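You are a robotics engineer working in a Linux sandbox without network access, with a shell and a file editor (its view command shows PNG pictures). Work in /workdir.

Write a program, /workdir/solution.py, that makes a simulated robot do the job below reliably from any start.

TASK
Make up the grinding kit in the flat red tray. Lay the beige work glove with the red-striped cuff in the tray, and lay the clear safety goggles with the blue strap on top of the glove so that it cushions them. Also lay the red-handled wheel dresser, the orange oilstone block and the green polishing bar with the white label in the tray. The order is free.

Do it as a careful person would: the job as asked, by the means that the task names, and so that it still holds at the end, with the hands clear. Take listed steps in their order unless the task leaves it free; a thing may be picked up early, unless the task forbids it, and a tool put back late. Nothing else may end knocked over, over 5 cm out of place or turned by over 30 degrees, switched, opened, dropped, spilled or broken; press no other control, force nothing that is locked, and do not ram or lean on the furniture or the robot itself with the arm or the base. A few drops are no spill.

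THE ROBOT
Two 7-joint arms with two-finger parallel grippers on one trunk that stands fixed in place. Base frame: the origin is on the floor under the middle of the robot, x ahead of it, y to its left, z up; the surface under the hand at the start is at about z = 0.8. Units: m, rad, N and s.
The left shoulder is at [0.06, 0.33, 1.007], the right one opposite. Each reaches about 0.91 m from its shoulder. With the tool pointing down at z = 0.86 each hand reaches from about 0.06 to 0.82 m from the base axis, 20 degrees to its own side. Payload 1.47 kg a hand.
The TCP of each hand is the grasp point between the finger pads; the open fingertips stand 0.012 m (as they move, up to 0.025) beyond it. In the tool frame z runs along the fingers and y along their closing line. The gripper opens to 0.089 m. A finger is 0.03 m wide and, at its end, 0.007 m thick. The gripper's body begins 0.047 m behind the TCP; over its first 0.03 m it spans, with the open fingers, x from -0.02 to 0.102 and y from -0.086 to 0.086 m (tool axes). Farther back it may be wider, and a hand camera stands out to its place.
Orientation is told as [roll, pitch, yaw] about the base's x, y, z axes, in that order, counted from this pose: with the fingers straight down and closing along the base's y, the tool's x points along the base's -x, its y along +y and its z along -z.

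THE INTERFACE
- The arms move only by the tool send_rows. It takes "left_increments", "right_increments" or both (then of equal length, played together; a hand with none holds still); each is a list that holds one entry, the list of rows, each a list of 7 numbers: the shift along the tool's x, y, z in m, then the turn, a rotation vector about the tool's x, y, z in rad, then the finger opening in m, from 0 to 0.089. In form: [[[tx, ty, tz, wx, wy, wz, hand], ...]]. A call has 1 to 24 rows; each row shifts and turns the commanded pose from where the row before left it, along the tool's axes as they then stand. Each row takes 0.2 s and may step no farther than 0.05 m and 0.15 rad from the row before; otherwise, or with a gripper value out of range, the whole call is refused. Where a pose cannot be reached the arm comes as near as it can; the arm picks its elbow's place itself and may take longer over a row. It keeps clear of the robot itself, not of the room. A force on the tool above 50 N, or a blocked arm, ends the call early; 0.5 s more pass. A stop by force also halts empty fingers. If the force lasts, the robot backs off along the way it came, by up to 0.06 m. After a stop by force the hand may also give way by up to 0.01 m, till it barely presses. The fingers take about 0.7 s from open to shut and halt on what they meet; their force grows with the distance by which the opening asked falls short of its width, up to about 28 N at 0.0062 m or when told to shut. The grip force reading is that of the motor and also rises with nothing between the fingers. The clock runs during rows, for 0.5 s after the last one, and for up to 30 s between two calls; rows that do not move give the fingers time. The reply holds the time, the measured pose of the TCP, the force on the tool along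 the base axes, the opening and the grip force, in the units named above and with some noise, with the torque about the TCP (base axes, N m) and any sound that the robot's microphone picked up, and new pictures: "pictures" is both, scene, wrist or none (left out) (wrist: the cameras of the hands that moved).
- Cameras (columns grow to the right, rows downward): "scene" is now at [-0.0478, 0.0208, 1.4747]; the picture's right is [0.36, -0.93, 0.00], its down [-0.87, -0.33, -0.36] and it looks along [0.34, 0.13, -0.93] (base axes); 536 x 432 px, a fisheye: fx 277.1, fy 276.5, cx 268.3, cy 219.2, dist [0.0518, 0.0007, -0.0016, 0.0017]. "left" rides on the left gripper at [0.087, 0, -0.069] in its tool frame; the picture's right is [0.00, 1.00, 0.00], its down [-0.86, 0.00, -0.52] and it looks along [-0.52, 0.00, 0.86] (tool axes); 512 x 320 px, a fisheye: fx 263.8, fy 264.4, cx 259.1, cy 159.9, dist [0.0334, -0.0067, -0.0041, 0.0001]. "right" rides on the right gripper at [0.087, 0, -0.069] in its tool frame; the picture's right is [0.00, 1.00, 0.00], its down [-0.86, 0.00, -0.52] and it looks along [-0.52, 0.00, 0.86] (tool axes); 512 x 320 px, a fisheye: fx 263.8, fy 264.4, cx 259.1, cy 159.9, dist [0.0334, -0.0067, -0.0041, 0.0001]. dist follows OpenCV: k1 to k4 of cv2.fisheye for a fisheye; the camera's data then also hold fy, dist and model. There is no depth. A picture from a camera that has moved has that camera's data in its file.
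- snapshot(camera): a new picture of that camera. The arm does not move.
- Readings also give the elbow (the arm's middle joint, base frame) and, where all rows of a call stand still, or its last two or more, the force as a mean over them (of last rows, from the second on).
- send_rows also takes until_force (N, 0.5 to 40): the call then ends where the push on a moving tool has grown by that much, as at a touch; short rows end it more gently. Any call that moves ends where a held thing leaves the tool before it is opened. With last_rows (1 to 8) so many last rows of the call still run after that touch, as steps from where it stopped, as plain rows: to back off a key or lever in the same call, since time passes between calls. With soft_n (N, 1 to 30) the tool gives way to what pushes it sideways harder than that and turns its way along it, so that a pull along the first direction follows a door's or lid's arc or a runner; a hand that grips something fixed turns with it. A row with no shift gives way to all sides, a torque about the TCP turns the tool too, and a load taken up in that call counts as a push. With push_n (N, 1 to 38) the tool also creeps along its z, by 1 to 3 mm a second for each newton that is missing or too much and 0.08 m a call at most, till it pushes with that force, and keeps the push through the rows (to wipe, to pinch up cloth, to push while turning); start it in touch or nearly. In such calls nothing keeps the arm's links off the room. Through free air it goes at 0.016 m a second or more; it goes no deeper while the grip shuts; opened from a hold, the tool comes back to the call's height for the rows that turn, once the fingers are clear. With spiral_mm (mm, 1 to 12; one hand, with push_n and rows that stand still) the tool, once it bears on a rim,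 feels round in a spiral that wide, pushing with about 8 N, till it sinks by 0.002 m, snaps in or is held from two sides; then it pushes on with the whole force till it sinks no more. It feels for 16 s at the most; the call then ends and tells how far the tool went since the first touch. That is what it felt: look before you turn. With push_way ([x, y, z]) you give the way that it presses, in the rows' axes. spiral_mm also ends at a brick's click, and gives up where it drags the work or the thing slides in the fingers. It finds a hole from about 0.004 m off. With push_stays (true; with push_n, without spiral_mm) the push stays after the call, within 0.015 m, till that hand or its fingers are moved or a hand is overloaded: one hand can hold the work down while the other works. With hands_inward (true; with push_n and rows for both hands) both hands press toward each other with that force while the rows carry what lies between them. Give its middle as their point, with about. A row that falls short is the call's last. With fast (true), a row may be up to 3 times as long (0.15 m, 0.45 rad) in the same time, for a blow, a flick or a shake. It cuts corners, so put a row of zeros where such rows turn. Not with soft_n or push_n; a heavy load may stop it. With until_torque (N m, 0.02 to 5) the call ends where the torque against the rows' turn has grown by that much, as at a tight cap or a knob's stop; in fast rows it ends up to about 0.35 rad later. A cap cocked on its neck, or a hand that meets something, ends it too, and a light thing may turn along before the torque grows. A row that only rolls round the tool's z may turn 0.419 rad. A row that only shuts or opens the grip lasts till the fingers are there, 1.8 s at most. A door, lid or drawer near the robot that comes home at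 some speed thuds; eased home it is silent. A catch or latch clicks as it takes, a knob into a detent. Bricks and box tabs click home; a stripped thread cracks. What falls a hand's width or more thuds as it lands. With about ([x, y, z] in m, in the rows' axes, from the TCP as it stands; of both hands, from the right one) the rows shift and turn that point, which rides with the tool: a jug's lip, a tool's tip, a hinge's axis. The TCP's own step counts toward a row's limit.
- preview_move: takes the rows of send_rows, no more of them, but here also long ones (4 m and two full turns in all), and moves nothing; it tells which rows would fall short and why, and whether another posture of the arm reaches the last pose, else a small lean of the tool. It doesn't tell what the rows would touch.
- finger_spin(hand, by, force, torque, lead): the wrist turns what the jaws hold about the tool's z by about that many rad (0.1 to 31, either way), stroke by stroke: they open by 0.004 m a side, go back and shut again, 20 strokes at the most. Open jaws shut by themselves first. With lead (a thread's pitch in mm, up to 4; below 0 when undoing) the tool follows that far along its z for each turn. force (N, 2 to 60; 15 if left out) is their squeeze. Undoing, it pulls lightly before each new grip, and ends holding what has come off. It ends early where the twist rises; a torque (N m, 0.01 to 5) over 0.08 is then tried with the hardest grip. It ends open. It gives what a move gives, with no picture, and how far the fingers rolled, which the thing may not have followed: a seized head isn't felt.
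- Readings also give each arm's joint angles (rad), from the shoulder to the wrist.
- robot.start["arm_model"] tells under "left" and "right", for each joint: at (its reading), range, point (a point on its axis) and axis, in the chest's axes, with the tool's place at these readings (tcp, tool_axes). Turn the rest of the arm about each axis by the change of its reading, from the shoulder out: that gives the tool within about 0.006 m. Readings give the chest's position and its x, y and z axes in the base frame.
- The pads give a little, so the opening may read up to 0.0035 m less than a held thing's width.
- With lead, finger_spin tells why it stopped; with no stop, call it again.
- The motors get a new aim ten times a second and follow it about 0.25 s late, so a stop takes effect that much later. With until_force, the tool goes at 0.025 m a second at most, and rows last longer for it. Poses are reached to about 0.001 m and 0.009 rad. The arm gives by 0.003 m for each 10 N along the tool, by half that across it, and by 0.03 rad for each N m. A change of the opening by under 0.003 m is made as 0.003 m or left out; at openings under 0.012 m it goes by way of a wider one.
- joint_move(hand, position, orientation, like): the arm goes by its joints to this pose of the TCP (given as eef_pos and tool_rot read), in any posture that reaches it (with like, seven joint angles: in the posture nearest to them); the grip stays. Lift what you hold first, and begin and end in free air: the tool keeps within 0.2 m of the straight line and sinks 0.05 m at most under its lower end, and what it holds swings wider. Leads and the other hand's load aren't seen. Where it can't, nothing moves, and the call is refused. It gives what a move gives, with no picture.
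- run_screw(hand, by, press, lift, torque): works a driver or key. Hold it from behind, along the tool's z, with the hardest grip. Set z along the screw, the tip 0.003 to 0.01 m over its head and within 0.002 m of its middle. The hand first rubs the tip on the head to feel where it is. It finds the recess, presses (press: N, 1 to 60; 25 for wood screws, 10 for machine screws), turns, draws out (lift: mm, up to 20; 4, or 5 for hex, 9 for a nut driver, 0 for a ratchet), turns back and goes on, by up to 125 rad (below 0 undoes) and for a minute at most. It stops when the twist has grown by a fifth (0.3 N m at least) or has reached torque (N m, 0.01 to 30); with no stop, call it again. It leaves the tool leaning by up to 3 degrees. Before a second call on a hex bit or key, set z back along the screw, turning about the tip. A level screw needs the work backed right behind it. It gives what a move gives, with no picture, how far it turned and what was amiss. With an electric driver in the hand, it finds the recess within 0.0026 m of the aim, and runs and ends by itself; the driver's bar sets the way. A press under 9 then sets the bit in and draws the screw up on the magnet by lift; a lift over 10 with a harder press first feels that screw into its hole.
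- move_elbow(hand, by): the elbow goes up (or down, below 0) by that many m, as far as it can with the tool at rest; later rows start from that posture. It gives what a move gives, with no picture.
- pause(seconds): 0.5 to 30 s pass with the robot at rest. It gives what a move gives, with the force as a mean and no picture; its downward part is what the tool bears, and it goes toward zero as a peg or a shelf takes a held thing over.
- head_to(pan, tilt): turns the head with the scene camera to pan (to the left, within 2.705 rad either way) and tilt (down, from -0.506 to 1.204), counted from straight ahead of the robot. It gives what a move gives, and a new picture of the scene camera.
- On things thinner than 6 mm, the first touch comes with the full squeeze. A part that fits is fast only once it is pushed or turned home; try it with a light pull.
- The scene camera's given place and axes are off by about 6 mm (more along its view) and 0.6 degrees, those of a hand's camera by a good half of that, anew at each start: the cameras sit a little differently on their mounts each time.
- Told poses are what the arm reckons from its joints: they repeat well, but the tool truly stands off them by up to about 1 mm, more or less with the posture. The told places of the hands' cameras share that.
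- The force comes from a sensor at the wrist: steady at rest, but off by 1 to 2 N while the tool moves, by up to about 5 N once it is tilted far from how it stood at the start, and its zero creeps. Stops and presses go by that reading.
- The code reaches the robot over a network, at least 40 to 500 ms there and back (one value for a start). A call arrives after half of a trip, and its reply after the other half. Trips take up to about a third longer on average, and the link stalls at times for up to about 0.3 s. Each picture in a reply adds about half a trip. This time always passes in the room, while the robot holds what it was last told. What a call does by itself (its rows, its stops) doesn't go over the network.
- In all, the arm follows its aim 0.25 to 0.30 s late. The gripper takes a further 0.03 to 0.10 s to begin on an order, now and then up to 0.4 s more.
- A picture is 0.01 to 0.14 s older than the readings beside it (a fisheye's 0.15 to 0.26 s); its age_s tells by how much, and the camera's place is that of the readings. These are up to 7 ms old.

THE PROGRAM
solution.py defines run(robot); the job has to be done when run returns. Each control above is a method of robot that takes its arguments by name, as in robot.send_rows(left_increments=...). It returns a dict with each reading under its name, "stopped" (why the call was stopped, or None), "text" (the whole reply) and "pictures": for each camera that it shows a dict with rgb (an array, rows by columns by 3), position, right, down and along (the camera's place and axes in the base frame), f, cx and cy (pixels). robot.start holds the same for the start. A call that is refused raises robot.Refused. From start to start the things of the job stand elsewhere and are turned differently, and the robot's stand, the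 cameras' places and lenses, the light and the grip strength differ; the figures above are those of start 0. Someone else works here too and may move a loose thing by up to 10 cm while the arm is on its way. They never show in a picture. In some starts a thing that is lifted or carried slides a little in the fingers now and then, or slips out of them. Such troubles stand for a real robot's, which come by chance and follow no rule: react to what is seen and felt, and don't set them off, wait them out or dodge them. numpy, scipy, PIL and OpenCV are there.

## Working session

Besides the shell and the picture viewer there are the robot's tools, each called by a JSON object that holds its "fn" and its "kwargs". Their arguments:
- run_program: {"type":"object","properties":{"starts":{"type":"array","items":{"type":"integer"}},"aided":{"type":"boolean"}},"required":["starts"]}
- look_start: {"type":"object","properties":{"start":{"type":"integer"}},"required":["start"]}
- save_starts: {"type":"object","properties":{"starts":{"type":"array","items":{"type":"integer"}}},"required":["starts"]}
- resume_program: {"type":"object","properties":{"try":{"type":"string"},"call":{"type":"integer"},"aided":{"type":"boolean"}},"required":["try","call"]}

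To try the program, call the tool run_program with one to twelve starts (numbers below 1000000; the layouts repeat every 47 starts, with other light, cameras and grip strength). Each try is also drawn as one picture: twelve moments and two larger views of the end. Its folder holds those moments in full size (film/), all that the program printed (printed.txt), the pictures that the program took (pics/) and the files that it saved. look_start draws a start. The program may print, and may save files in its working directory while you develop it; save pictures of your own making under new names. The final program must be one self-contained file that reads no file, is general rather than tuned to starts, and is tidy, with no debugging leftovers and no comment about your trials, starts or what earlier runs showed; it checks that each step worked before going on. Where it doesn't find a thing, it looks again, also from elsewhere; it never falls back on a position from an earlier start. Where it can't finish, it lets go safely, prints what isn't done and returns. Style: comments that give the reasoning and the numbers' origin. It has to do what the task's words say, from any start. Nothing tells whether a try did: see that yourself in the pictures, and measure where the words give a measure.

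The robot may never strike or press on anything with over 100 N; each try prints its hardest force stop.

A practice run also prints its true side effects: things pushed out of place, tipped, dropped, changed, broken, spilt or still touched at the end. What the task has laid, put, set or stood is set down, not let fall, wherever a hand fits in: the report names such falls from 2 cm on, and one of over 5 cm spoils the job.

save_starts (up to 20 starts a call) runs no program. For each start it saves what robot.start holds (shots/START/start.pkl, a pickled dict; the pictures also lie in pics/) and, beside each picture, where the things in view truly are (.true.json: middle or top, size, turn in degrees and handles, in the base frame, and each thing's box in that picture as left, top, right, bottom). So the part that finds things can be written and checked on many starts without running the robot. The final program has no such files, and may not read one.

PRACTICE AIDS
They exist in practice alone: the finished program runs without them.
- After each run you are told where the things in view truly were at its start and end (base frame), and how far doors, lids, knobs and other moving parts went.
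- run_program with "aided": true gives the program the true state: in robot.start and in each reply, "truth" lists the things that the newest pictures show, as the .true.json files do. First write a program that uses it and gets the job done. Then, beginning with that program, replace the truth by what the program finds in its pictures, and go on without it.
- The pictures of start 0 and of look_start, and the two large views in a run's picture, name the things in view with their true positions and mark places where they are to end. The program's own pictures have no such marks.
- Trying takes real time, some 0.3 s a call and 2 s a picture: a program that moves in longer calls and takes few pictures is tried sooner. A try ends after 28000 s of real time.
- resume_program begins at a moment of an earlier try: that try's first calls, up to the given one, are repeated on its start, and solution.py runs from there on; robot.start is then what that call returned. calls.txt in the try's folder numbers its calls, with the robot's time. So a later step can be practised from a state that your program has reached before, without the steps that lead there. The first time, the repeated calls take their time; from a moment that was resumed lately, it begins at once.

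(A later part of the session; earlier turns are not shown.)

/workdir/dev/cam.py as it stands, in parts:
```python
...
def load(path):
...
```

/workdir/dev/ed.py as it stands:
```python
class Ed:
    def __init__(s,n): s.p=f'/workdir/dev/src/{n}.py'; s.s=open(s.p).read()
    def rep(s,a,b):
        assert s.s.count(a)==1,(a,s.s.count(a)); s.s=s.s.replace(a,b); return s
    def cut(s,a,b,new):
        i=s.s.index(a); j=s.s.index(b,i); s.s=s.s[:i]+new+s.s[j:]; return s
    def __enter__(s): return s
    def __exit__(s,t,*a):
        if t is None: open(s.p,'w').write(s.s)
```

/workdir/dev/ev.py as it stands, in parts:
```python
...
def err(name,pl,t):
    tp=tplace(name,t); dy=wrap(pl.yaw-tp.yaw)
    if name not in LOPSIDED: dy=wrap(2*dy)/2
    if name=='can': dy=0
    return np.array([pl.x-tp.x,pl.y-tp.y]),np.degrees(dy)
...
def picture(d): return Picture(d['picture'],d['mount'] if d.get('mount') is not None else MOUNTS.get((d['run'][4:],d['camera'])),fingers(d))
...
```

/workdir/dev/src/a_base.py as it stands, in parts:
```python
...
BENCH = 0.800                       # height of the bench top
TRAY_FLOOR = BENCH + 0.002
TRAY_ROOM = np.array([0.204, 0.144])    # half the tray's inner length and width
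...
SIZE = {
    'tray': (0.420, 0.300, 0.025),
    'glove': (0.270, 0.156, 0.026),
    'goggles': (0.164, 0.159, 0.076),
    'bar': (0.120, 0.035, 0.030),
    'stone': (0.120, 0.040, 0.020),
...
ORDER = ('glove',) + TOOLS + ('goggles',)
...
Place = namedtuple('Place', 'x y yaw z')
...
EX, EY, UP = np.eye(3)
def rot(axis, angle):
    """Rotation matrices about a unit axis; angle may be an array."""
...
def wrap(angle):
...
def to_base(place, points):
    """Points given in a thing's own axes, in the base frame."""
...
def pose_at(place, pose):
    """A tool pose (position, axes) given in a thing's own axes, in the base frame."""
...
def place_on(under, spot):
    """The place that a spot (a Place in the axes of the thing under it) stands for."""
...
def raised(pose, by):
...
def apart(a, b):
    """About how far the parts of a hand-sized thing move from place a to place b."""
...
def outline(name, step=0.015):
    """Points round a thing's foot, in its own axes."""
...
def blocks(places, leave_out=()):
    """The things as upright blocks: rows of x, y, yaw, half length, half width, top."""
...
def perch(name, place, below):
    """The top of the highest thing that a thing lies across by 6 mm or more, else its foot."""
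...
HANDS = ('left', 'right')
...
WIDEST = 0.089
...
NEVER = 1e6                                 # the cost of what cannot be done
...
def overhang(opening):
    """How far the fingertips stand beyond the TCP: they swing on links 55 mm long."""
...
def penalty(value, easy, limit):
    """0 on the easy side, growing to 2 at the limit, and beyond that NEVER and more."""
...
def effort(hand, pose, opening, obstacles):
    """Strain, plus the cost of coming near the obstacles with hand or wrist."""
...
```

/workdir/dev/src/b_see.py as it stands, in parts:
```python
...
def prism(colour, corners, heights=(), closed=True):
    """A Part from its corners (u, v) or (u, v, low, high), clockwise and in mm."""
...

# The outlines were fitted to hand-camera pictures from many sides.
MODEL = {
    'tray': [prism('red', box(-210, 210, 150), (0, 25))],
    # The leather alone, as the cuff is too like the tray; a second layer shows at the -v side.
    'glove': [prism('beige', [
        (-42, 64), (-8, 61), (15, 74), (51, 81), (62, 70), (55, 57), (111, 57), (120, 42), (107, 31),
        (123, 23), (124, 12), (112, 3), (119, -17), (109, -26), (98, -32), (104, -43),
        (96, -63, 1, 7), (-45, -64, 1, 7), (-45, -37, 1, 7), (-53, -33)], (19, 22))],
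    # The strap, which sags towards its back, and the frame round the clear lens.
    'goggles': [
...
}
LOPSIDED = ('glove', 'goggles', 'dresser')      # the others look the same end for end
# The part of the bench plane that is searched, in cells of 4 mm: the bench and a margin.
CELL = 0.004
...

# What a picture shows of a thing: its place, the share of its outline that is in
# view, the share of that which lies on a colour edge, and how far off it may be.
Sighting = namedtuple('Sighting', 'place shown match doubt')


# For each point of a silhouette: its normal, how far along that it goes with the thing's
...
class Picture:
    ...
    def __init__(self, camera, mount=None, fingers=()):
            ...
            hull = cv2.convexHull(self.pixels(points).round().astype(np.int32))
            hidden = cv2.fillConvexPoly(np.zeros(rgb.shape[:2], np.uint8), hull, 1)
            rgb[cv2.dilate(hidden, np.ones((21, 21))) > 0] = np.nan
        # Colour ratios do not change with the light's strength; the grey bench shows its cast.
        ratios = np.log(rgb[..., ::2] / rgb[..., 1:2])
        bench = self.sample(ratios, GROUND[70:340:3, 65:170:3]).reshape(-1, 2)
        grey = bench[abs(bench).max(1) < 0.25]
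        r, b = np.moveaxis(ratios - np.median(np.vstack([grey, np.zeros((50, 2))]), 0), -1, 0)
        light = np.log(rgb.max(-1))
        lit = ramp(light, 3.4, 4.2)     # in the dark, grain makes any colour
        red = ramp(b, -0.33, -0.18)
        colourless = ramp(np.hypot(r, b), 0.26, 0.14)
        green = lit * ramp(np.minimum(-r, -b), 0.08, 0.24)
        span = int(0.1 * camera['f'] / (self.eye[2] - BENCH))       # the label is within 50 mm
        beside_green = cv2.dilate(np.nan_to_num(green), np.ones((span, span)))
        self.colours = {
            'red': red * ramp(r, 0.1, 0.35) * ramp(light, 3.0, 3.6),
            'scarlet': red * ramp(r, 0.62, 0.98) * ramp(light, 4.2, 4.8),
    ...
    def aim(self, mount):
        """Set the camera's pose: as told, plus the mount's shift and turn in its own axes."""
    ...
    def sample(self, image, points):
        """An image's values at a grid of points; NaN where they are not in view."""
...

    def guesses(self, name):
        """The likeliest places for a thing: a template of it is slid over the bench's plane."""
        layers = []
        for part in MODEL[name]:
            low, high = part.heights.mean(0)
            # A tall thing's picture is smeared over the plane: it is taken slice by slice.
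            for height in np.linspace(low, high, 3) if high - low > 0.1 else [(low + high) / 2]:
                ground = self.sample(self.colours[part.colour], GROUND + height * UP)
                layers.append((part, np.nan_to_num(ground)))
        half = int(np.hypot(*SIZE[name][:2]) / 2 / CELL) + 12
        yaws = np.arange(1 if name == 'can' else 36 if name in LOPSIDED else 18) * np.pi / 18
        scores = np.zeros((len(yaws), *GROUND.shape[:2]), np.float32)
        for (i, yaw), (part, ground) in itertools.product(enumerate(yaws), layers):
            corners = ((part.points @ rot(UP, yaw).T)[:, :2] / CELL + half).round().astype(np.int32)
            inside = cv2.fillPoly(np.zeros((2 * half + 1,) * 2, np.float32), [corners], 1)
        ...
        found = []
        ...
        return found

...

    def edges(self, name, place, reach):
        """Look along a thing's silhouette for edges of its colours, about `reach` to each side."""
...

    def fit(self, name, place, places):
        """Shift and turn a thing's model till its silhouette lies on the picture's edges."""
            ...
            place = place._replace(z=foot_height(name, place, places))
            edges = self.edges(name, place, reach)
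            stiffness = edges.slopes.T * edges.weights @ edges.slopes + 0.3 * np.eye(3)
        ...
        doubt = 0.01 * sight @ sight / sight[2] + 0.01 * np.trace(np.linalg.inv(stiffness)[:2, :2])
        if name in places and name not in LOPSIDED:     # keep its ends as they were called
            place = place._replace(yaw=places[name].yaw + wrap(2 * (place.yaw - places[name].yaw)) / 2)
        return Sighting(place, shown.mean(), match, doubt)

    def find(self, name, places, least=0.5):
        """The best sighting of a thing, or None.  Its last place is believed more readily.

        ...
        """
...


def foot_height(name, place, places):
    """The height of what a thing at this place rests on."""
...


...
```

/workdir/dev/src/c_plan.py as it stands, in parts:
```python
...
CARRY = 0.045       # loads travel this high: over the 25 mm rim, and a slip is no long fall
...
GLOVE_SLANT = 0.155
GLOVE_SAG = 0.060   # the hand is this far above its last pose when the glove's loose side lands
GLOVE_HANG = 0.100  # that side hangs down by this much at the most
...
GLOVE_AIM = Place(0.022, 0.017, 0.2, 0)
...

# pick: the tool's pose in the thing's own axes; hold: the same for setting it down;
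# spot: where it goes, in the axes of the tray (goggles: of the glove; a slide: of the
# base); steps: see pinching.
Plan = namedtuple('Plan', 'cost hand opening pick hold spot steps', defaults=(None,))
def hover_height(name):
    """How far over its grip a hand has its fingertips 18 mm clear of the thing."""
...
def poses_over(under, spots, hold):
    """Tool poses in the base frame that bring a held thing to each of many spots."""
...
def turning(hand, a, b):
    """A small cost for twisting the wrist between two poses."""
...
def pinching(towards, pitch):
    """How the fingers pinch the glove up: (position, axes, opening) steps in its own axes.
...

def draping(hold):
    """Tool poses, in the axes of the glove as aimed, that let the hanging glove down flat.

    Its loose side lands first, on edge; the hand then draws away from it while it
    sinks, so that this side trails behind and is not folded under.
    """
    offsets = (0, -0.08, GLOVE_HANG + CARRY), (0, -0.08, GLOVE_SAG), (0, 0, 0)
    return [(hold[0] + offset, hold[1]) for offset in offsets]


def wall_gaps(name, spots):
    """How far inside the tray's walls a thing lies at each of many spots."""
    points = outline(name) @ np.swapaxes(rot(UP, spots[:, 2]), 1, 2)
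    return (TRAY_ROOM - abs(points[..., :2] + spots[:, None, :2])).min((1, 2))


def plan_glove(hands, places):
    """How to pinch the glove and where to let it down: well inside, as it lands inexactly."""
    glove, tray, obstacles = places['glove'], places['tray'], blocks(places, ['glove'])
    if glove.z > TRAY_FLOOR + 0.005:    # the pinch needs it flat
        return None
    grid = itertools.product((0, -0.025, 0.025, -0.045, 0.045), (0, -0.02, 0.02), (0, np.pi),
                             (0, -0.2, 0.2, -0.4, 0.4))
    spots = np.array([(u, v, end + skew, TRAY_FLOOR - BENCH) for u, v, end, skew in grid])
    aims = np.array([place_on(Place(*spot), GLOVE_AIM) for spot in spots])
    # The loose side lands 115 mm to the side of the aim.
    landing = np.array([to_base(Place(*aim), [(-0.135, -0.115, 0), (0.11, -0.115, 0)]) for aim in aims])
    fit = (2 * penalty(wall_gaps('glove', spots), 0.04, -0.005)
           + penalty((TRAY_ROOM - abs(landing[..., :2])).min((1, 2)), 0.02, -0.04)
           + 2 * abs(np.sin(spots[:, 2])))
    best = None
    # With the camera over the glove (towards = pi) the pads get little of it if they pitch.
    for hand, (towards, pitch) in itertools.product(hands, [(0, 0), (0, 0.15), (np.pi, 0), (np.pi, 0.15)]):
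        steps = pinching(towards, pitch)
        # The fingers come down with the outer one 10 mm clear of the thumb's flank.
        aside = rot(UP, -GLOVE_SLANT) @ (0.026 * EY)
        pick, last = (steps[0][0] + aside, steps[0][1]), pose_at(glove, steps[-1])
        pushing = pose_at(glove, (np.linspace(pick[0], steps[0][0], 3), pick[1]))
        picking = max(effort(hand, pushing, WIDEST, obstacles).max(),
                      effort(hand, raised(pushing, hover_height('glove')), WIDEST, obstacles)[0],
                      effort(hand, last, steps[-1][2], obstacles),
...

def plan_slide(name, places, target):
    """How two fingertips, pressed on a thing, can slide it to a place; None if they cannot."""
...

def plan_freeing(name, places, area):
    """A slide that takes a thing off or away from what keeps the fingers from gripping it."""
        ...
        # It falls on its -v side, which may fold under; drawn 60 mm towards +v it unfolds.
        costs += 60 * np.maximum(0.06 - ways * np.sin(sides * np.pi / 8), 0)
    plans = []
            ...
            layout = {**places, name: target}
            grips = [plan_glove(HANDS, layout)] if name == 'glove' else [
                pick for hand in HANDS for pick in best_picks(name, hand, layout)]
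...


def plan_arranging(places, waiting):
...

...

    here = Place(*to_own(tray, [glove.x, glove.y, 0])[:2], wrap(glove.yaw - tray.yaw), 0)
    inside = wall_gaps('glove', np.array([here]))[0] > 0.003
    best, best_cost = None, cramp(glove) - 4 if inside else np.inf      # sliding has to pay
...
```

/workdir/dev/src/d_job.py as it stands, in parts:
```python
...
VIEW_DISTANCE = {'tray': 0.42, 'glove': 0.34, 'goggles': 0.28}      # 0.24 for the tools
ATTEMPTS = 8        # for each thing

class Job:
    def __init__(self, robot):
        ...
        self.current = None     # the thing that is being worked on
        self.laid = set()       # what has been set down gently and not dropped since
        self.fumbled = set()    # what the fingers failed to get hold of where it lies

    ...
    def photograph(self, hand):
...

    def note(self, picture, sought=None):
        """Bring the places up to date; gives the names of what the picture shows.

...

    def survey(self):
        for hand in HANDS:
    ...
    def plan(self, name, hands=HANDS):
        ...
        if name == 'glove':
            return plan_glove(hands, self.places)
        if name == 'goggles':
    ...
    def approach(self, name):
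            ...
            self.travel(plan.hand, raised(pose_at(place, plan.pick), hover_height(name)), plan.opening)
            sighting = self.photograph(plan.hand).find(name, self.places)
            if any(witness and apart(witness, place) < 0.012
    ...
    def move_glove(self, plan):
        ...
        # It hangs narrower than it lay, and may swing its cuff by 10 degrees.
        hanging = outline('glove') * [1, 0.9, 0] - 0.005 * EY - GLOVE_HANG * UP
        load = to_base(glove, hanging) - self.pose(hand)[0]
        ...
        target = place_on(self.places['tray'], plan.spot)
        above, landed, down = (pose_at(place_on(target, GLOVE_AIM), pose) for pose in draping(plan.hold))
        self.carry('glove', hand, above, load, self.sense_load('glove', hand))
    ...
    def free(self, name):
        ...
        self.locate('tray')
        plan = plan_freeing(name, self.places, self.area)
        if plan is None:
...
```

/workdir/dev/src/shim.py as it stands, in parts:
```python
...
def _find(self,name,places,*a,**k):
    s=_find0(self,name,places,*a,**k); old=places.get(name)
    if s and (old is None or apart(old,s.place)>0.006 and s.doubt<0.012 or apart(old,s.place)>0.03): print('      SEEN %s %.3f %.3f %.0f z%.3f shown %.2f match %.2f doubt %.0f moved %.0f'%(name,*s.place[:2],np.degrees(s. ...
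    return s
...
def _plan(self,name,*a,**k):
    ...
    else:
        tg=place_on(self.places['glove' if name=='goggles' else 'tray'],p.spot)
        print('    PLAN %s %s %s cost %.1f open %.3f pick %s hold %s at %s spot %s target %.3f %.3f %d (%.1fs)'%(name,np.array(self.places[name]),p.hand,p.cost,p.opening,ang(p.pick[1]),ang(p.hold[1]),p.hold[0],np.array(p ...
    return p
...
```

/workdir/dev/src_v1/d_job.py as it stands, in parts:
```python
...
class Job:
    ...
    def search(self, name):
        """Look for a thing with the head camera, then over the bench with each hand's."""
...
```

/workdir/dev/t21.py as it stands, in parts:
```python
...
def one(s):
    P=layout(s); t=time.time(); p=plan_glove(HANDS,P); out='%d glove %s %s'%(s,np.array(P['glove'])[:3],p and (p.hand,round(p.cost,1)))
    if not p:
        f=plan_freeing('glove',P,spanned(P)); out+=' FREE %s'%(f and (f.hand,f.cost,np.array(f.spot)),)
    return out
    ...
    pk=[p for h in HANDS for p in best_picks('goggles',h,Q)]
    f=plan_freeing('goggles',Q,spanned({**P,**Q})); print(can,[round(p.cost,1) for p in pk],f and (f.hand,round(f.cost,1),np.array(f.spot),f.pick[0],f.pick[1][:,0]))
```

View /workdir/dev/v/a.png

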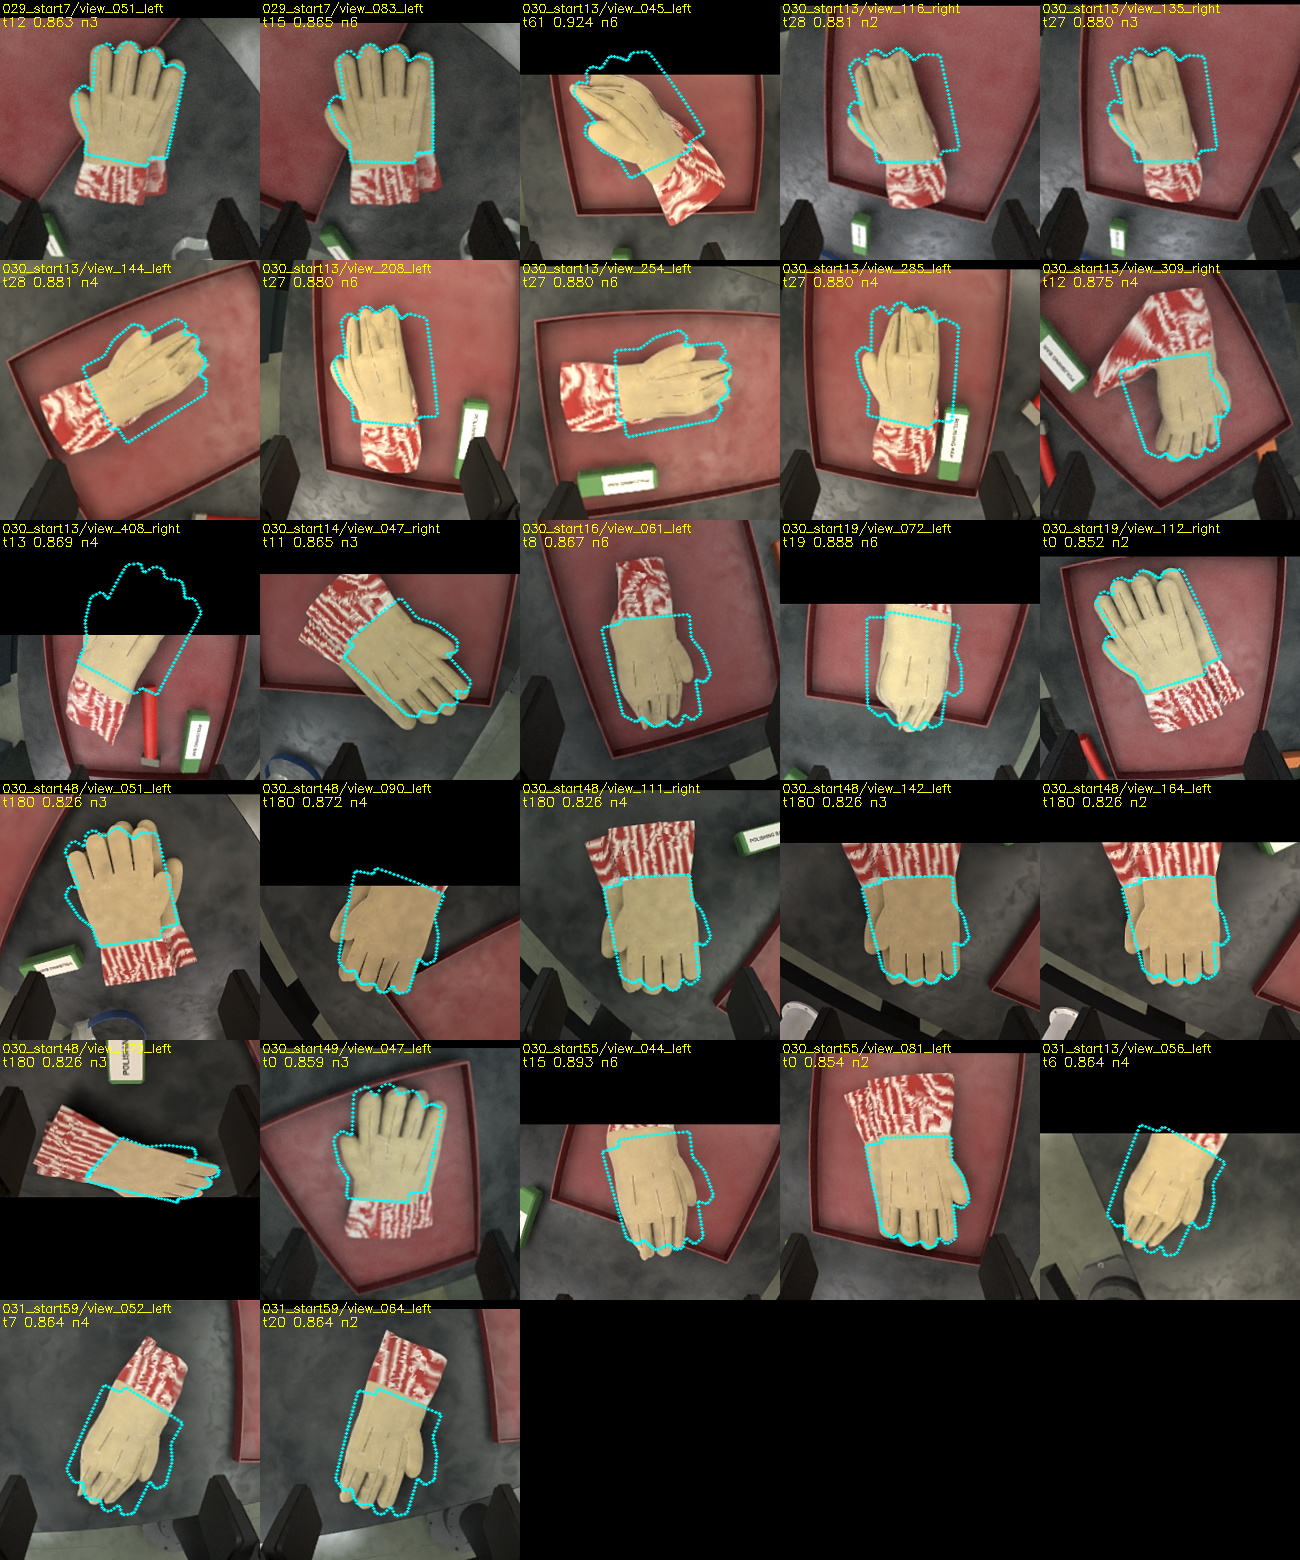

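```bash
cd /workdir/dev; python3 - <<'E'
from ed import Ed
with Ed('b_see') as e:
    e.rep('''# The outlines were fitted to hand-camera pictures from many sides.
''','''# The outlines were fitted to hand-camera pictures from many sides.  Of the glove only
# the leather is used, as the cuff is too like the tray; a second layer shows at -v.
LEATHER = [(-42, 64), (-8, 61), (15, 74), (51, 81), (62, 70), (55, 57), (111, 57), (120, 42),
           (107, 31), (123, 23), (124, 12), (112, 3), (119, -17), (109, -26), (98, -32),
           (104, -43), (96, -63, 1, 7), (-45, -64, 1, 7), (-45, -37, 1, 7), (-53, -33)]
''')
    e.cut("    # The leather alone, as","    # The strap, which",'''    'glove': [prism('beige', LEATHER, (19, 22))],
    # After a fall it may lie on its other face, or stand in a hump with its sides drawn in.
    'flipped glove': [prism('beige', [(u, -v) for u, v, *_ in LEATHER[::-1]], (4, 20))],
    'humped glove': [prism('beige', [(-45, 40), (20, 52), (55, 54), (66, 36), (108, 28), (122, 5),
                                     (112, -25), (70, -48), (-45, -42)], (10, 30))],
''')
    e.rep("LOPSIDED = ('glove', 'goggles', 'dresser')      # the others look the same end for end",
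          "SYMMETRIC = ('tray', 'bar', 'stone', 'can')     # these look the same end for end")
    e.rep('''# What a picture shows of a thing: its place, the share of its outline that is in
# view, the share of that which lies on a colour edge, and how far off it may be.
Sighting = namedtuple('Sighting', 'place shown match doubt')

''','''# What a picture shows of a thing: its model and place, the share of its outline that is
# in view, the share of that which lies on a colour edge, and how far off it may be.
Sighting = namedtuple('Sighting', 'shape place shown match doubt')
''')
    e.rep('''    def guesses(self, name):''','''    def guesses(self, shape):''')
    e.rep('''        layers = []
        for part in MODEL[name]:''','''        layers = []
        for part in MODEL[shape]:''')
    e.rep('''        half = int(np.hypot(*SIZE[name][:2]) / 2 / CELL) + 12
        yaws = np.arange(1 if name == 'can' else 36 if name in LOPSIDED else 18) * np.pi / 18
''','''        half = int(max(np.linalg.norm(part.points, axis=1).max() for part in MODEL[shape]) / CELL) + 12
        yaws = np.arange(1 if shape == 'can' else 18 if shape in SYMMETRIC else 36) * np.pi / 18
''')
    e.rep('def edges(self, name, place, reach):','def edges(self, shape, place, reach):')
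    e.rep('''        for part in MODEL[name]:
            points, normals = self.silhouette''','''        for part in MODEL[shape]:
            points, normals = self.silhouette''')
    e.rep('def fit(self, name, place, places):','def fit(self, name, shape, place, places):')
    e.rep('edges = self.edges(name, place, reach)','edges = self.edges(shape, place, reach)')
    e.rep('if name in places and name not in LOPSIDED: ','if name in places and name in SYMMETRIC:    ')
    e.rep('return Sighting(place,','return Sighting(shape, place,')
    e.cut('    def find(self','def foot_height','''    def find(self, name, places, least=0.5, shapes=()):
        """The best sighting of a thing, or None.  Its last place is believed more readily.

        least: the match asked for.  A thing that lies flat and in full view gives about 0.9.
        shapes: the models of other shapes that it may have taken.
        """
        sightings = []
        for shape in (name, *shapes):
            fits = [self.fit(name, shape, guess, places) for guess in self.guesses(shape)]
            sightings += [s for s in fits if s.shown > 0.7 and s.match > least + 0.1]
            again = name in places and self.fit(name, shape, places[name], places)
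            if again and again.shown > 0.25 and again.match > least:
                sightings.append(again._replace(match=again.match + 0.02))
        return max([s for s in sightings if s.doubt < 0.035],
                   key=lambda s: s.shown * (s.match - least + 0.1), default=None)


''')
E
sed -i 's/if name not in LOPSIDED/if name in SYMMETRIC/' ev.py
cat > t23.py <<'E'
from ev import *
import pickle,multiprocessing
G=pickle.load(open('/tmp/humps.pkl','rb'))
def one(k):
    out=[]
    for d in G[k][:4]:
        t=d['truth']['glove']; pic=picture(d); P={n:Place(*v[:4]) for n,v in d['places'].items() if n!='glove'}
        ss=[]
        for sh in ('glove','humped glove','flipped glove'):
            f=[pic.fit('glove',sh,g,P) for g in pic.guesses(sh)]
            ss.append(max(f,key=lambda s:s.shown*(s.match-0.2),default=None))
        ss=[s for s in ss if s]
        if not ss: out.append('-'); continue
        s=max(ss,key=lambda s:s.shown*(s.match-0.2))
        dy=np.degrees(wrap(s.place.yaw-np.radians(t['yaw'])))
        out.append('%s%s s%.1f e%d y%d [%s]'%(d['camera'][0],s.shape[0].upper(),s.shown,np.hypot(s.place.x-t['centre'][0],s.place.y-t['centre'][1])*1e3,dy,' '.join('%d'%(x.match*100) for x in ss)))
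    return '%s t%d | '%(k[0][:3]+k[0][9:],t['tilt'])+' | '.join(out)
for o in multiprocessing.Pool(2).map(one,list(G)): print(o)
E
python3 t23.py
```

```text
0297 t12 | lG s1.0 e16 y1 [67 55 58] | lG s1.0 e6 y1 [60 48 53] | lG s1.0 e8 y1 [50 45 48]
0297 t15 | lF s1.0 e63 y178 [49 49 51] | sG s1.0 e19 y5 [86 67 81] | lF s1.0 e63 y178 [49 49 52] | lF s1.0 e63 y178 [48 48 53]
03013 t61 | lH s0.9 e62 y-165 [27 47 26] | sH s1.0 e105 y-143 [68 88 58] | lF s1.0 e534 y125 [53 46 57] | rH s1.0 e45 y-178 [34 46 34]
03013 t28 | rH s1.0 e13 y4 [47 71 38] | rH s1.0 e13 y5 [44 72 40]
03013 t27 | rH s1.0 e15 y3 [45 67 39] | rH s1.0 e17 y3 [47 73 42] | rH s1.0 e13 y2 [42 70 38]
03013 t27 | lH s1.0 e7 y0 [34 88 36] | lH s1.0 e6 y-2 [72 78 94] | lH s1.0 e6 y-1 [36 87 38] | lH s1.0 e6 y-4 [39 71 35]
03013 t27 | lH s1.0 e14 y4 [47 79 42] | lH s1.0 e12 y3 [46 73 38] | lH s1.0 e13 y3 [45 76 39] | rH s1.0 e14 y2 [45 70 38]
03013 t27 | lH s1.0 e5 y-1 [31 86 38] | lH s1.0 e4 y-3 [29 72 36] | rH s1.0 e11 y0 [37 66 33] | sH s1.0 e79 y-147 [71 86 58]
03013 t27 | lH s1.0 e8 y0 [36 70 40] | lH s1.0 e6 y0 [35 70 37] | rH s1.0 e7 y-3 [33 70 37] | rH s1.0 e7 y-2 [34 75 37]
03013 t12 | rH s1.0 e28 y-2 [49 71 35] | rH s1.0 e27 y1 [40 69 36] | lH s0.3 e57 y151 [34 80 41] | rH s0.6 e74 y163 [39 58 33]
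03013 t13 | lH s1.0 e19 y-2 [45 72 43] | rH s0.5 e26 y-1 [21 87 37] | rH s0.5 e26 y-1 [25 87 34] | sH s1.0 e39 y-16 [69 88 52]
03014 t11 | rG s1.0 e8 y0 [54 39 54] | rF s1.0 e13 y-3 [55 49 58] | rF s1.0 e13 y-3 [55 49 58]
03016 t8 | rG s1.0 e27 y-6 [53 53 43] | rH s1.0 e22 y2 [59 68 42] | lH s1.0 e7 y0 [36 95 35] | rH s1.0 e13 y0 [40 78 33]
03019 t19 | lH s1.0 e56 y172 [32 54 28] | sH s1.0 e36 y0 [75 85 60] | lH s1.0 e23 y-174 [36 68 28] | lH s1.0 e23 y-174 [37 69 29]
03019 t0 | rG s1.0 e5 y0 [89 33 59] | rG s1.0 e5 y0 [89 39 65]
03048 t180 | lF s0.8 e5 y-1 [52 60 88] | lF s1.0 e3 y0 [59 52 87] | lF s1.0 e2 y0 [56 47 76]
03048 t180 | lF s0.8 e4 y0 [45 44 78] | lF s1.0 e4 y-1 [63 47 84] | lF s1.0 e8 y-2 [64 51 79] | lF s1.0 e8 y-2 [64 52 79]
03048 t180 | rF s1.0 e3 y-1 [64 48 85] | rF s1.0 e3 y-1 [64 47 84] | lF s1.0 e2 y-1 [61 48 84] | lF s1.0 e2 y-1 [61 49 84]
03048 t180 | lF s1.0 e5 y-1 [61 42 84] | lF s1.0 e5 y-1 [62 41 84] | lF s1.0 e5 y-1 [60 42 83]
03048 t180 | lF s1.0 e5 y-2 [61 42 82] | lF s1.0 e5 y-2 [60 40 85]
03048 t180 | lG s0.8 e3 y2 [68 72 71] | rH s0.8 e69 y177 [69 94 50] | sF s1.0 e13 y0 [72 58 97]
03049 t0 | lG s1.0 e7 y0 [84 59 54] | lG s1.0 e8 y0 [87 46 58] | rG s1.0 e8 y1 [80 49 60]
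03055 t15 | lH s1.0 e1 y1 [35 56 37] | sH s1.0 e28 y0 [75 82 56] | lH s1.0 e37 y-176 [31 57 30] | lH s1.0 e38 y-176 [31 56 30]
03055 t0 | lG s1.0 e5 y0 [83 48 60] | rG s1.0 e2 y0 [82 56 60]
03113 t6 | lH s1.0 e4 y1 [36 71 32] | sH s1.0 e21 y0 [49 86 57] | lH s0.9 e4 y-1 [37 98 38] | sH s1.0 e21 y0 [49 86 57]
03159 t7 | lH s1.0 e9 y3 [36 65 37] | sH s1.0 e14 y4 [75 91 53] | lH s1.0 e7 y0 [42 87 36] | lH s1.0 e7 y0 [47 90 39]
03159 t20 | lH s1.0 e6 y3 [60 67 49] | lH s1.0 e6 y2 [59 75 52]
```

```bash
cd /workdir/dev; cat > t24.py <<'E'
from ev import *
import pickle,multiprocessing,glob
G=pickle.load(open('/tmp/humps.pkl','rb'))
V=[d for v in G.values() for d in v[:4]]
for f in sorted(glob.glob('/workdir/runs/0[23][19]_*/view_0[0-5]*.pkl'))[::3]:
    d=pickle.load(open(f,'rb')); d['run']=f.split('/')[3]; d['file']=f[14:-4]
    if 'glove' in d['truth'] and not d['where'].startswith('sense'): V.append(d)
u,v=np.meshgrid(np.arange(-0.115,0.08,0.003),np.arange(-0.024,0.025,0.003))
R={}
for d in V:
    t=d['truth']['glove']; pic=picture(d); g=cv2.GaussianBlur(np.asarray(d['picture']['rgb'],np.float32),(0,0),0.7)[...,1]+4
    pl=Place(*t['centre'][:2],np.radians(t['yaw']),0.8)
    rev=Place(*to_base(pl,[0.075,0,0])[:2],pl.yaw+np.pi,0.8)
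    for k,p in (('right',pl),('rev',rev)):
        L=pic.sample(g,to_base(p,np.dstack([u,v,0*u+0.025])))
        if np.isnan(L).mean()>0.05 or np.linalg.norm(pic.eye[:2]-pl[:2])>1.3*(pic.eye[2]-0.8): continue
        R.setdefault((k,d['camera']=='scene'),[]).append((np.nanpercentile(L[u<-0.07],80)/np.nanmedian(L[u>0]),d['file']))
for k,r in R.items(): print(k,len(r),np.percentile([x[0] for x in r],[0,2,10,50,90,98,100]).round(2), [(round(float(a),2),b) for a,b in (sorted(r)[:2] if k[0]=='right' else sorted(r)[-3:])])
E
python3 t24.py
```

```text
('right', False) 94 [0.79 0.93 0.97 1.03 1.15 2.13 6.41] [(0.79, '029_start8/view_026_left'), (0.92, '031_start17/view_052_left')]
('rev', False) 90 [0.25 0.33 0.39 0.49 0.62 1.24 3.14] [(0.83, '031_start59/view_064_left'), (2.71, '031_start59/view_026_left'), (3.14, '031_start51/view_023_left')]
('right', True) 24 [0.82 0.85 0.89 0.91 1.14 1.18 1.18] [(0.82, '030_start13/view_049_scene'), (0.89, '031_start56/view_005_scene')]
('rev', True) 24 [0.33 0.34 0.36 0.4  0.52 1.21 1.31] [(0.53, '030_start13/view_481_scene'), (1.1, '021_start10/view_018_scene'), (1.31, '031_start19/view_005_scene')]
```

```bash
cd /workdir/dev; python3 - <<'E'
from ed import Ed
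with Ed('b_see') as e:
    e.rep('''        light = np.log(rgb.max(-1))
''','''        light, self.brightness = np.log(rgb.max(-1)), rgb[..., 1]
''')
    e.cut('    def find(self','def foot_height','''    def shows_cuff(self, glove):
        """Whether the cuff lies where a place would have it, as far as can be seen.

        Its white stripes are at least 0.8 times as bright as the leather, tray and bench 0.6 at most.
        """
        u, v = np.meshgrid(np.arange(-0.115, 0.08, 0.003), np.arange(-0.024, 0.025, 0.003))
        light = self.sample(self.brightness, to_base(glove, np.dstack([u, v, 0 * u + 0.025])))
        cuff, leather = np.nan_to_num(light[u < -0.07], nan=255), np.nan_to_num(light[u > 0])
        return np.percentile(cuff, 80) > 0.72 * np.median(leather)

    def find(self, name, places, least=0.5, shapes=()):
        """The best sighting of a thing, or None.  Its last place is believed more readily.

        least: the match asked for.  A thing that lies flat and in full view gives about 0.9.
        shapes: the models to try instead of its usual one.
        """
        sightings = []
        for shape in shapes or [name]:
            fits = [self.fit(name, shape, guess, places) for guess in self.guesses(shape)]
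            sightings += [s for s in fits if s.shown > 0.7 and s.match > least + 0.1]
            again = name in places and self.fit(name, shape, places[name], places)
            if again and again.shown > 0.25 and again.match > least:
                sightings.append(again._replace(match=again.match + 0.02))
        if len(shapes) > 1:     # one of a glove's shapes is much like another end for end
            sightings = [s for s in sightings if self.shows_cuff(s.place)]
        return max([s for s in sightings if s.doubt < 0.035],
                   key=lambda s: s.shown * (s.match - least + 0.1), default=None)


''')
with Ed('c_plan') as e:
    e.cut('def draping(hold)','def plan_slide','''def draping(hold):
    """Tool poses, in the axes of the glove as it is to lie, that let it down flat.

    Its loose side lands first, on edge; the hand then draws away from it while it
    sinks, so that this side trails behind and is not folded under.
    """
    offsets = (0, -0.08, GLOVE_HANG + CARRY), (0, -0.08, GLOVE_SAG), (0, 0, 0)
    return [pose_at(GLOVE_AIM, (hold[0] + offset, hold[1])) for offset in offsets]


def wall_gaps(points, spots):
    """How far inside the tray's walls a thing's points lie at each of many spots."""
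    points = points @ np.swapaxes(rot(UP, spots[:, 2]), 1, 2)
    return (TRAY_ROOM - abs(points[..., :2] + spots[:, None, :2])).min((1, 2))


def plan_glove(hands, places, flipped):
    """How to pinch the glove and where to let it down: well inside, as it lands inexactly.

    For a glove that lies on its other face, all of it is done in mirror image.
    """
    glove, tray, obstacles = places['glove'], places['tray'], blocks(places, ['glove'])
    if glove.z > TRAY_FLOOR + 0.005:    # the pinch needs it flat
        return None
    mirror = np.diag([1, -1 if flipped else 1, 1])

    def facing(poses):
        return [(mirror @ position, mirror @ axes @ mirror, *rest) for position, axes, *rest in poses]

    grid = itertools.product((0, -0.025, 0.025, -0.045, 0.045), (0, -0.02, 0.02), (0, np.pi),
                             (0, -0.2, 0.2, -0.4, 0.4))
    spots = np.array([(u, v, end + skew, TRAY_FLOOR - BENCH) for u, v, end, skew in grid])
    # The loose side lands 115 mm to the side of the aim.
    landing = to_base(GLOVE_AIM, [(-0.135, -0.115, 0), (0.11, -0.115, 0)])
    fit = (2 * penalty(wall_gaps(outline('glove') @ mirror, spots), 0.04, -0.005)
           + penalty(wall_gaps(landing @ mirror, spots), 0.02, -0.04) + 2 * abs(np.sin(spots[:, 2])))
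    best = None
    # The pads get little of the glove if they pitch by much.
    for hand, towards, pitch in itertools.product(hands, (0, np.pi), (0, 0.15)):
        steps = pinching(towards, pitch)
        # The fingers come down with the outer one 10 mm clear of the thumb's flank.
        aside = rot(UP, -GLOVE_SLANT) @ (0.026 * EY)
        pick, first, last = facing([(steps[0][0] + aside, steps[0][1]), steps[0], steps[-1]])
        pushing = pose_at(glove, (np.linspace(pick[0], first[0], 3), pick[1]))
        pinched = pose_at(glove, last)
        picking = max(effort(hand, pushing, WIDEST, obstacles).max(),
                      effort(hand, raised(pushing, hover_height('glove')), WIDEST, obstacles)[0],
                      effort(hand, pinched, last[2], obstacles),
                      effort(hand, raised(pinched, GLOVE_HANG + CARRY), 0.03, obstacles))
        # For a far tray the hand may lean further, or let the cuff touch down first.
        for lean, dip in itertools.product((0, 0.2), (0, 0.2)):
            position, axes = steps[-1][0], rot(EX, -lean) @ rot(EY, -dip) @ steps[-1][1]
            drape = facing(draping((position + overhang(0.03) * (steps[-1][1] - axes)[:, 2], axes)))
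            way = [poses_over(tray, spots, pose) for pose in drape]
            costs = (picking + np.max([effort(hand, poses, 0.05, obstacles) for poses in way], 0)
                     + fit + turning(hand, pinched, way[0])
                     + 10 * pitch ** 2 + 5 * lean + 8 * dip + 0.5 * (towards > 0))
            if costs.min() < (best.cost if best else NEVER):
                best = Plan(costs.min(), hand, WIDEST, pick, drape, Place(*spots[costs.argmin()]),
                            facing(steps))
    return best


''')
    e.rep('''# pick: the tool's pose in the thing's own axes; hold: the same for setting it down;
# spot: where it goes, in the axes of the tray (goggles: of the glove; a slide: of the
# base); steps: see pinching.''','''# pick: the tool's pose in the thing's own axes; hold: the same for setting it down (glove:
# see draping); spot: where it goes, in the axes of the tray (goggles: of the glove; a
# slide: of the base); steps: see pinching.''')
    e.rep('def plan_freeing(name, places, area):','def plan_freeing(name, places, area, flipped):')
    e.rep('plan_glove(HANDS, layout)]','plan_glove(HANDS, layout, flipped)]')
    e.rep('''        costs += 60 * np.maximum(0.06 - ways * np.sin(sides * np.pi / 8), 0)''',
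          '''        costs += 60 * np.maximum(0.06 - ways * np.sin(sides * np.pi / 8) * (-1 if flipped else 1), 0)''')
    e.rep("wall_gaps('glove', np.array([here]))","wall_gaps(outline('glove'), np.array([here]))")
with Ed('d_job') as e:
    e.rep('''        self.laid = set() ''','''        self.flipped = False    # whether the glove lies on its other face
        self.laid = set() ''')
    e.cut('    def note(self','    def survey','''    def sight(self, picture, name, least=0.5):
        """A thing's sighting.  While it is being handled, the glove may take any of its shapes."""
        shapes = {'glove': ['flipped glove' if self.flipped else 'glove']}.get(name, [])
        if name == self.current == 'glove':
            shapes = ['glove', 'flipped glove', 'humped glove']
        return picture.find(name, self.places, least, shapes)

    def believe(self, name, sighting):
        """Keep a sighting's place, with the height of whatever lifts the thing off the ground."""
        place = sighting.place
        if name in ORDER:       # the places are kept in the order in which things came to lie
            below = dict(itertools.takewhile(lambda item: item[0] != name, self.places.items()))
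            place = place._replace(z=perch(name, place, below))
        if name == self.current == 'glove' and sighting.doubt < CLOSE:
            # A flat glove matches its model by over 0.75, a tilted one by under 0.7.
            if sighting.shape == 'humped glove' or sighting.match < 0.72:
                place = place._replace(z=max(place.z, TRAY_FLOOR + 0.03))
            else:
                self.flipped = sighting.shape == 'flipped glove'
        self.places[name], self.doubts[place] = place, sighting.doubt

    def note(self, picture, sought=None):
        """Bring the places up to date; gives the names of what the picture shows.

        A look from afar does not overrule a closer one, unless the thing has plainly moved.
        sought: what the picture was aimed at.  It is accepted even if it lies askew.
        """
        seen = set()
        for name in SIZE:
            old = self.places.get(name)
            sighting = self.sight(picture, name, 0.3 if name == sought else 0.5)
            if sighting:
                seen.add(name)
                if (sighting.doubt < max(CLOSE, 1.3 * self.doubts.get(old, 1))
                        or apart(old, sighting.place) > 3 * sighting.doubt):
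                    self.believe(name, sighting)
        return seen

''')
    e.rep('''ATTEMPTS = 8 ''','''CLOSE = 0.008       # from those distances a sighting's doubt is less than this
ATTEMPTS = 8 ''')
    e.rep("return plan_glove(hands, self.places)","return plan_glove(hands, self.places, self.flipped)")
    e.rep("self.photograph(plan.hand).find(name, self.places)","self.sight(self.photograph(plan.hand), name)")
    e.rep("(pose_at(place_on(target, GLOVE_AIM), pose) for pose in draping(plan.hold))","(pose_at(target, pose) for pose in plan.hold)")
    e.rep("plan_freeing(name, self.places, self.area)","plan_freeing(name, self.places, self.area, self.flipped)")
    e.rep("outline('glove') * [1, 0.9, 0] - 0.005 * EY - GLOVE_HANG * UP","outline('glove') * [1, -0.9 if self.flipped else 0.9, 0] - GLOVE_HANG * UP")
with Ed('shim') as e:
    e.rep("print('      SEEN %s %.3f %.3f %.0f z%.3f shown %.2f match %.2f doubt %.0f moved %.0f'%(name,","print('      SEEN %s%s %.3f %.3f %.0f z%.3f shown %.2f match %.2f doubt %.0f moved %.0f'%(name,'' if s.shape==name else ':'+s.shape[:4],")
    e.rep("        tg=place_on(","        hd=p.hold[-1] if name=='glove' else p.hold; tg=place_on(")
    e.rep("ang(p.hold[1]),p.hold[0],","ang(hd[1]),hd[0],")
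E
sed -i 's/plan_glove(HANDS,P)/plan_glove(HANDS,P,False)/; s/spanned(P))/spanned(P),False)/; s/spanned({\*\*P,\*\*Q}))/spanned({**P,**Q}),False)/' t21.py; python3 t21.py | head -20 | awk '{printf "%s %s %s; ", $1,$(NF-1),$NF}' | sed 's/np.float64//g'
grep -h "SHIFT" ../runs/031_*/log.txt | awk '{k=$2; a[k]=a[k]" "$7"/"$5} END{for(k in a) print k, a[k]}'
```

```text
0 ('left', (0.5)); 1 ('left', (1.7)); 2 ('left', (1.5)); 3 ('left', (1.1)); 4 ('left', (3.6)); 5 ('left', (1.3)); 6 ('left', (2.0)); 7 ('left', (1.2)); 8 ('left', (0.9)); 9 ('left', (5.7)); 10 ('left', (2.8)); 11 ('left', (1.4)); 12 ('left', (0.5)); 13 ('left', (1.5)); 14 ('left', (5.1)); 15 ('left', (2.7)); 16 ('left', (4.3)); 17 ('left', (0.3)); 18 ('left', (0.5)); 19 ('right', (6.7)); glove  1.00/0.0 0.99/0.0 0.97/0.0 0.94/0.0 0.92/0.0 0.94/0.0 0.74/0.0 0.51/0.0 0.98/0.0 0.75/-2.9 0.93/0.0 0.58/0.0 0.94/0.0 0.66/0.0 0.72/0.0 0.49/0.0 0.83/0.0 0.41/0.0 0.74/0.0 0.64/0.0 0.98/0.0 0.90/0.0 0.86/-0.4 0.84/-0.7 0.68/0.0 0.98/0.0 0.92/-0.4
goggles  0.48/-1.2 0.97/0.0 0.97/0.0 0.89/0.0 0.93/0.0 0.78/-0.2 0.79/-0.2 0.73/0.0 0.72/0.0 0.52/-0.8 0.73/0.0 0.75/0.0 0.74/0.0 0.95/0.0 0.95/-0.3 0.93/-0.3 0.91/-0.3 0.97/0.0 0.97/0.0 0.97/0.0 0.31/-2.3 0.94/0.0 0.94/0.0 0.93/0.0 0.97/0.0 0.96/0.0 0.95/0.0 0.88/0.0 0.13/-3.6
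dresser  0.97/0.0 0.94/0.0 0.95/0.0 0.95/0.0 0.97/0.0 0.94/0.0 0.95/0.0 0.95/0.0 0.96/0.0 0.95/0.0 0.95/0.0 0.96/0.0 0.95/0.0 0.97/0.0 0.94/0.0 0.87/0.0 0.93/0.0 0.89/0.0 0.90/0.0 0.97/0.0 0.97/0.0 0.94/0.0 0.94/0.0 0.94/0.0 0.97/0.0 0.90/0.0
stone  0.99/0.0 0.98/0.0 0.98/0.0 0.97/0.0 0.97/0.0 0.99/0.0 0.99/0.0 0.99/0.0 0.99/0.0 0.99/0.0 0.98/0.0 0.97/0.0 0.98/0.0 0.98/0.0 0.98/0.0 0.97/0.0 0.95/-0.8 0.94/-0.8 0.94/-0.8 0.99/0.0 0.99/0.0 0.98/0.0 0.88/0.0 0.89/0.0 0.99/0.0 0.98/0.0
bar  0.97/-0.5 0.92/-0.5 0.82/-0.5 0.97/0.0 0.95/0.0 0.83/-1.7 0.85/-0.7 0.80/-0.7 0.95/0.0 0.94/0.0 0.84/0.0 0.82/0.0 0.96/0.0 0.90/0.0 0.89/0.0 0.85/0.0 0.86/0.0 0.53/-0.7 0.95/0.0 0.96/0.0 0.89/0.0 0.88/-0.4 0.74/-0.4 0.68/-0.4 0.98/0.0 0.96/0.0 0.94/0.0 0.94/0.0 0.92/0.0
```

```bash
cd /workdir/dev; python3 - <<'E'
import re,glob
for f in sorted(glob.glob('/workdir/runs/031_*/log.txt')):
    L=open(f).read().split('\n'); held=None; 
    for i,l in enumerate(L):
        if 'HELD' in l: held=l
        m=re.search(r'SHIFT (\w+) (\w+) dw (\S+) overlap (\S+) px (\d+)',l)
        if m and (float(m.group(4))<0.8 or abs(float(m.group(3)))>0.6):
            nxt=[x for x in L[i+1:i+14] if 'HELD' in x and m.group(1) in x]
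            t=lambda h:re.search(r'tilt (\S+) \[([\d.]+)',h).groups()
            print(f[18:25],m.groups(),'tilt/low',t(held),'then',[t(x) for x in nxt[:3]])
E
```

```text
start12 ('goggles', 'True', '-1.2', '0.48', '5784') tilt/low ('3', '0.835') then [('2', '0.874'), ('3', '0.871'), ('5', '0.87')]
start14 ('bar', 'True', '-1.7', '0.83', '16103') tilt/low ('6', '0.842') then [('3', '0.876'), ('1', '0.876'), ('2', '0.803')]
start15 ('glove', 'False', '0.0', '0.74', '5830') tilt/low ('67', '0.849') then [('66', '0.851'), ('67', '0.884'), ('68', '0.803')]
start15 ('glove', 'True', '0.0', '0.51', '5830') tilt/low ('66', '0.851') then [('67', '0.884'), ('68', '0.803'), ('67', '0.796')]
start15 ('bar', 'False', '-0.7', '0.85', '16011') tilt/low ('5', '0.84') then [('1', '0.839'), ('5', '0.835'), ('3', '0.803')]
start15 ('bar', 'False', '-0.7', '0.80', '16011') tilt/low ('1', '0.839') then [('5', '0.835'), ('3', '0.803')]
start15 ('goggles', 'False', '-0.2', '0.78', '5531') tilt/low ('2', '0.839') then [('2', '0.839'), ('3', '0.84'), ('2', '0.826')]
start15 ('goggles', 'False', '-0.2', '0.79', '5531') tilt/low ('2', '0.839') then [('3', '0.84'), ('2', '0.826')]
start16 ('glove', 'True', '-2.9', '0.75', '36829') tilt/low ('69', '0.844') then [('69', '0.879'), ('69', '0.881'), ('69', '0.803')]
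start16 ('goggles', 'False', '0.0', '0.73', '4408') tilt/low ('0', '0.844') then [('1', '0.842'), ('5', '0.836'), ('5', '0.871')]
start16 ('goggles', 'False', '0.0', '0.72', '4408') tilt/low ('1', '0.842') then [('5', '0.836'), ('5', '0.871'), ('5', '0.871')]
start16 ('goggles', 'True', '-0.8', '0.52', '4408') tilt/low ('5', '0.836') then [('5', '0.871'), ('5', '0.871'), ('5', '0.824')]
start17 ('glove', 'True', '0.0', '0.58', '6170') tilt/low ('67', '0.845') then [('67', '0.88'), ('67', '0.882'), ('68', '0.803')]
start17 ('goggles', 'False', '0.0', '0.73', '4762') tilt/low ('1', '0.844') then [('1', '0.842'), ('1', '0.843'), ('1', '0.843')]
start17 ('goggles', 'False', '0.0', '0.75', '4762') tilt/low ('1', '0.842') then [('1', '0.843'), ('1', '0.843'), ('1', '0.827')]
start17 ('goggles', 'False', '0.0', '0.74', '4762') tilt/low ('1', '0.843') then [('1', '0.843'), ('1', '0.827')]
start18 ('glove', 'True', '0.0', '0.66', '3568') tilt/low ('68', '0.857') then [('68', '0.894'), ('68', '0.803'), ('64', '0.8')]
start19 ('glove', 'False', '0.0', '0.72', '4701') tilt/low ('69', '0.855') then [('69', '0.857'), ('69', '0.891'), ('69', '0.895')]
start19 ('glove', 'True', '0.0', '0.49', '4701') tilt/low ('69', '0.857') then [('69', '0.891'), ('69', '0.895'), ('70', '0.803')]
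start19 ('bar', 'True', '-0.7', '0.53', '33177') tilt/low ('4', '0.843') then [('1', '0.875'), ('3', '0.872'), ('2', '0.803')]
start51 ('glove', 'True', '0.0', '0.41', '5476') tilt/low ('67', '0.845') then [('67', '0.882'), ('67', '0.883'), ('67', '0.803')]
start51 ('stone', 'False', '-0.8', '0.95', '18405') tilt/low ('1', '0.839') then [('2', '0.838'), ('3', '0.839'), ('3', '0.837')]
start51 ('stone', 'False', '-0.8', '0.94', '18405') tilt/low ('2', '0.838') then [('3', '0.839'), ('3', '0.837'), ('3', '0.803')]
start51 ('stone', 'False', '-0.8', '0.94', '18405') tilt/low ('3', '0.839') then [('3', '0.837'), ('3', '0.803')]
start51 ('goggles', 'True', '-2.3', '0.31', '6132') tilt/low ('5', '0.826') then [('4', '0.866'), ('3', '0.868'), ('4', '0.867')]
start54 ('glove', 'False', '0.0', '0.74', '3795') tilt/low ('67', '0.847') then [('67', '0.846'), ('67', '0.881'), ('67', '0.883')]
start54 ('glove', 'True', '0.0', '0.64', '3795') tilt/low ('67', '0.846') then [('67', '0.881'), ('67', '0.883'), ('67', '0.883')]
start54 ('bar', 'False', '-0.4', '0.74', '18195') tilt/low ('0', '0.841') then [('4', '0.839'), ('5', '0.872'), ('6', '0.871')]
start54 ('bar', 'True', '-0.4', '0.68', '18195') tilt/low ('4', '0.839') then [('5', '0.872'), ('6', '0.871'), ('6', '0.803')]
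start56 ('glove', 'False', '-0.7', '0.84', '46004') tilt/low ('67', '0.875') then [('67', '0.876'), ('67', '0.803'), ('66', '0.802')]
start59 ('glove', 'True', '0.0', '0.68', '22813') tilt/low ('6', '0.789') then [('7', '0.789')]
start59 ('goggles', 'True', '-3.6', '0.13', '7215') tilt/low ('7', '0.822') then [('6', '0.859'), ('5', '0.862'), ('5', '0.866')]
```

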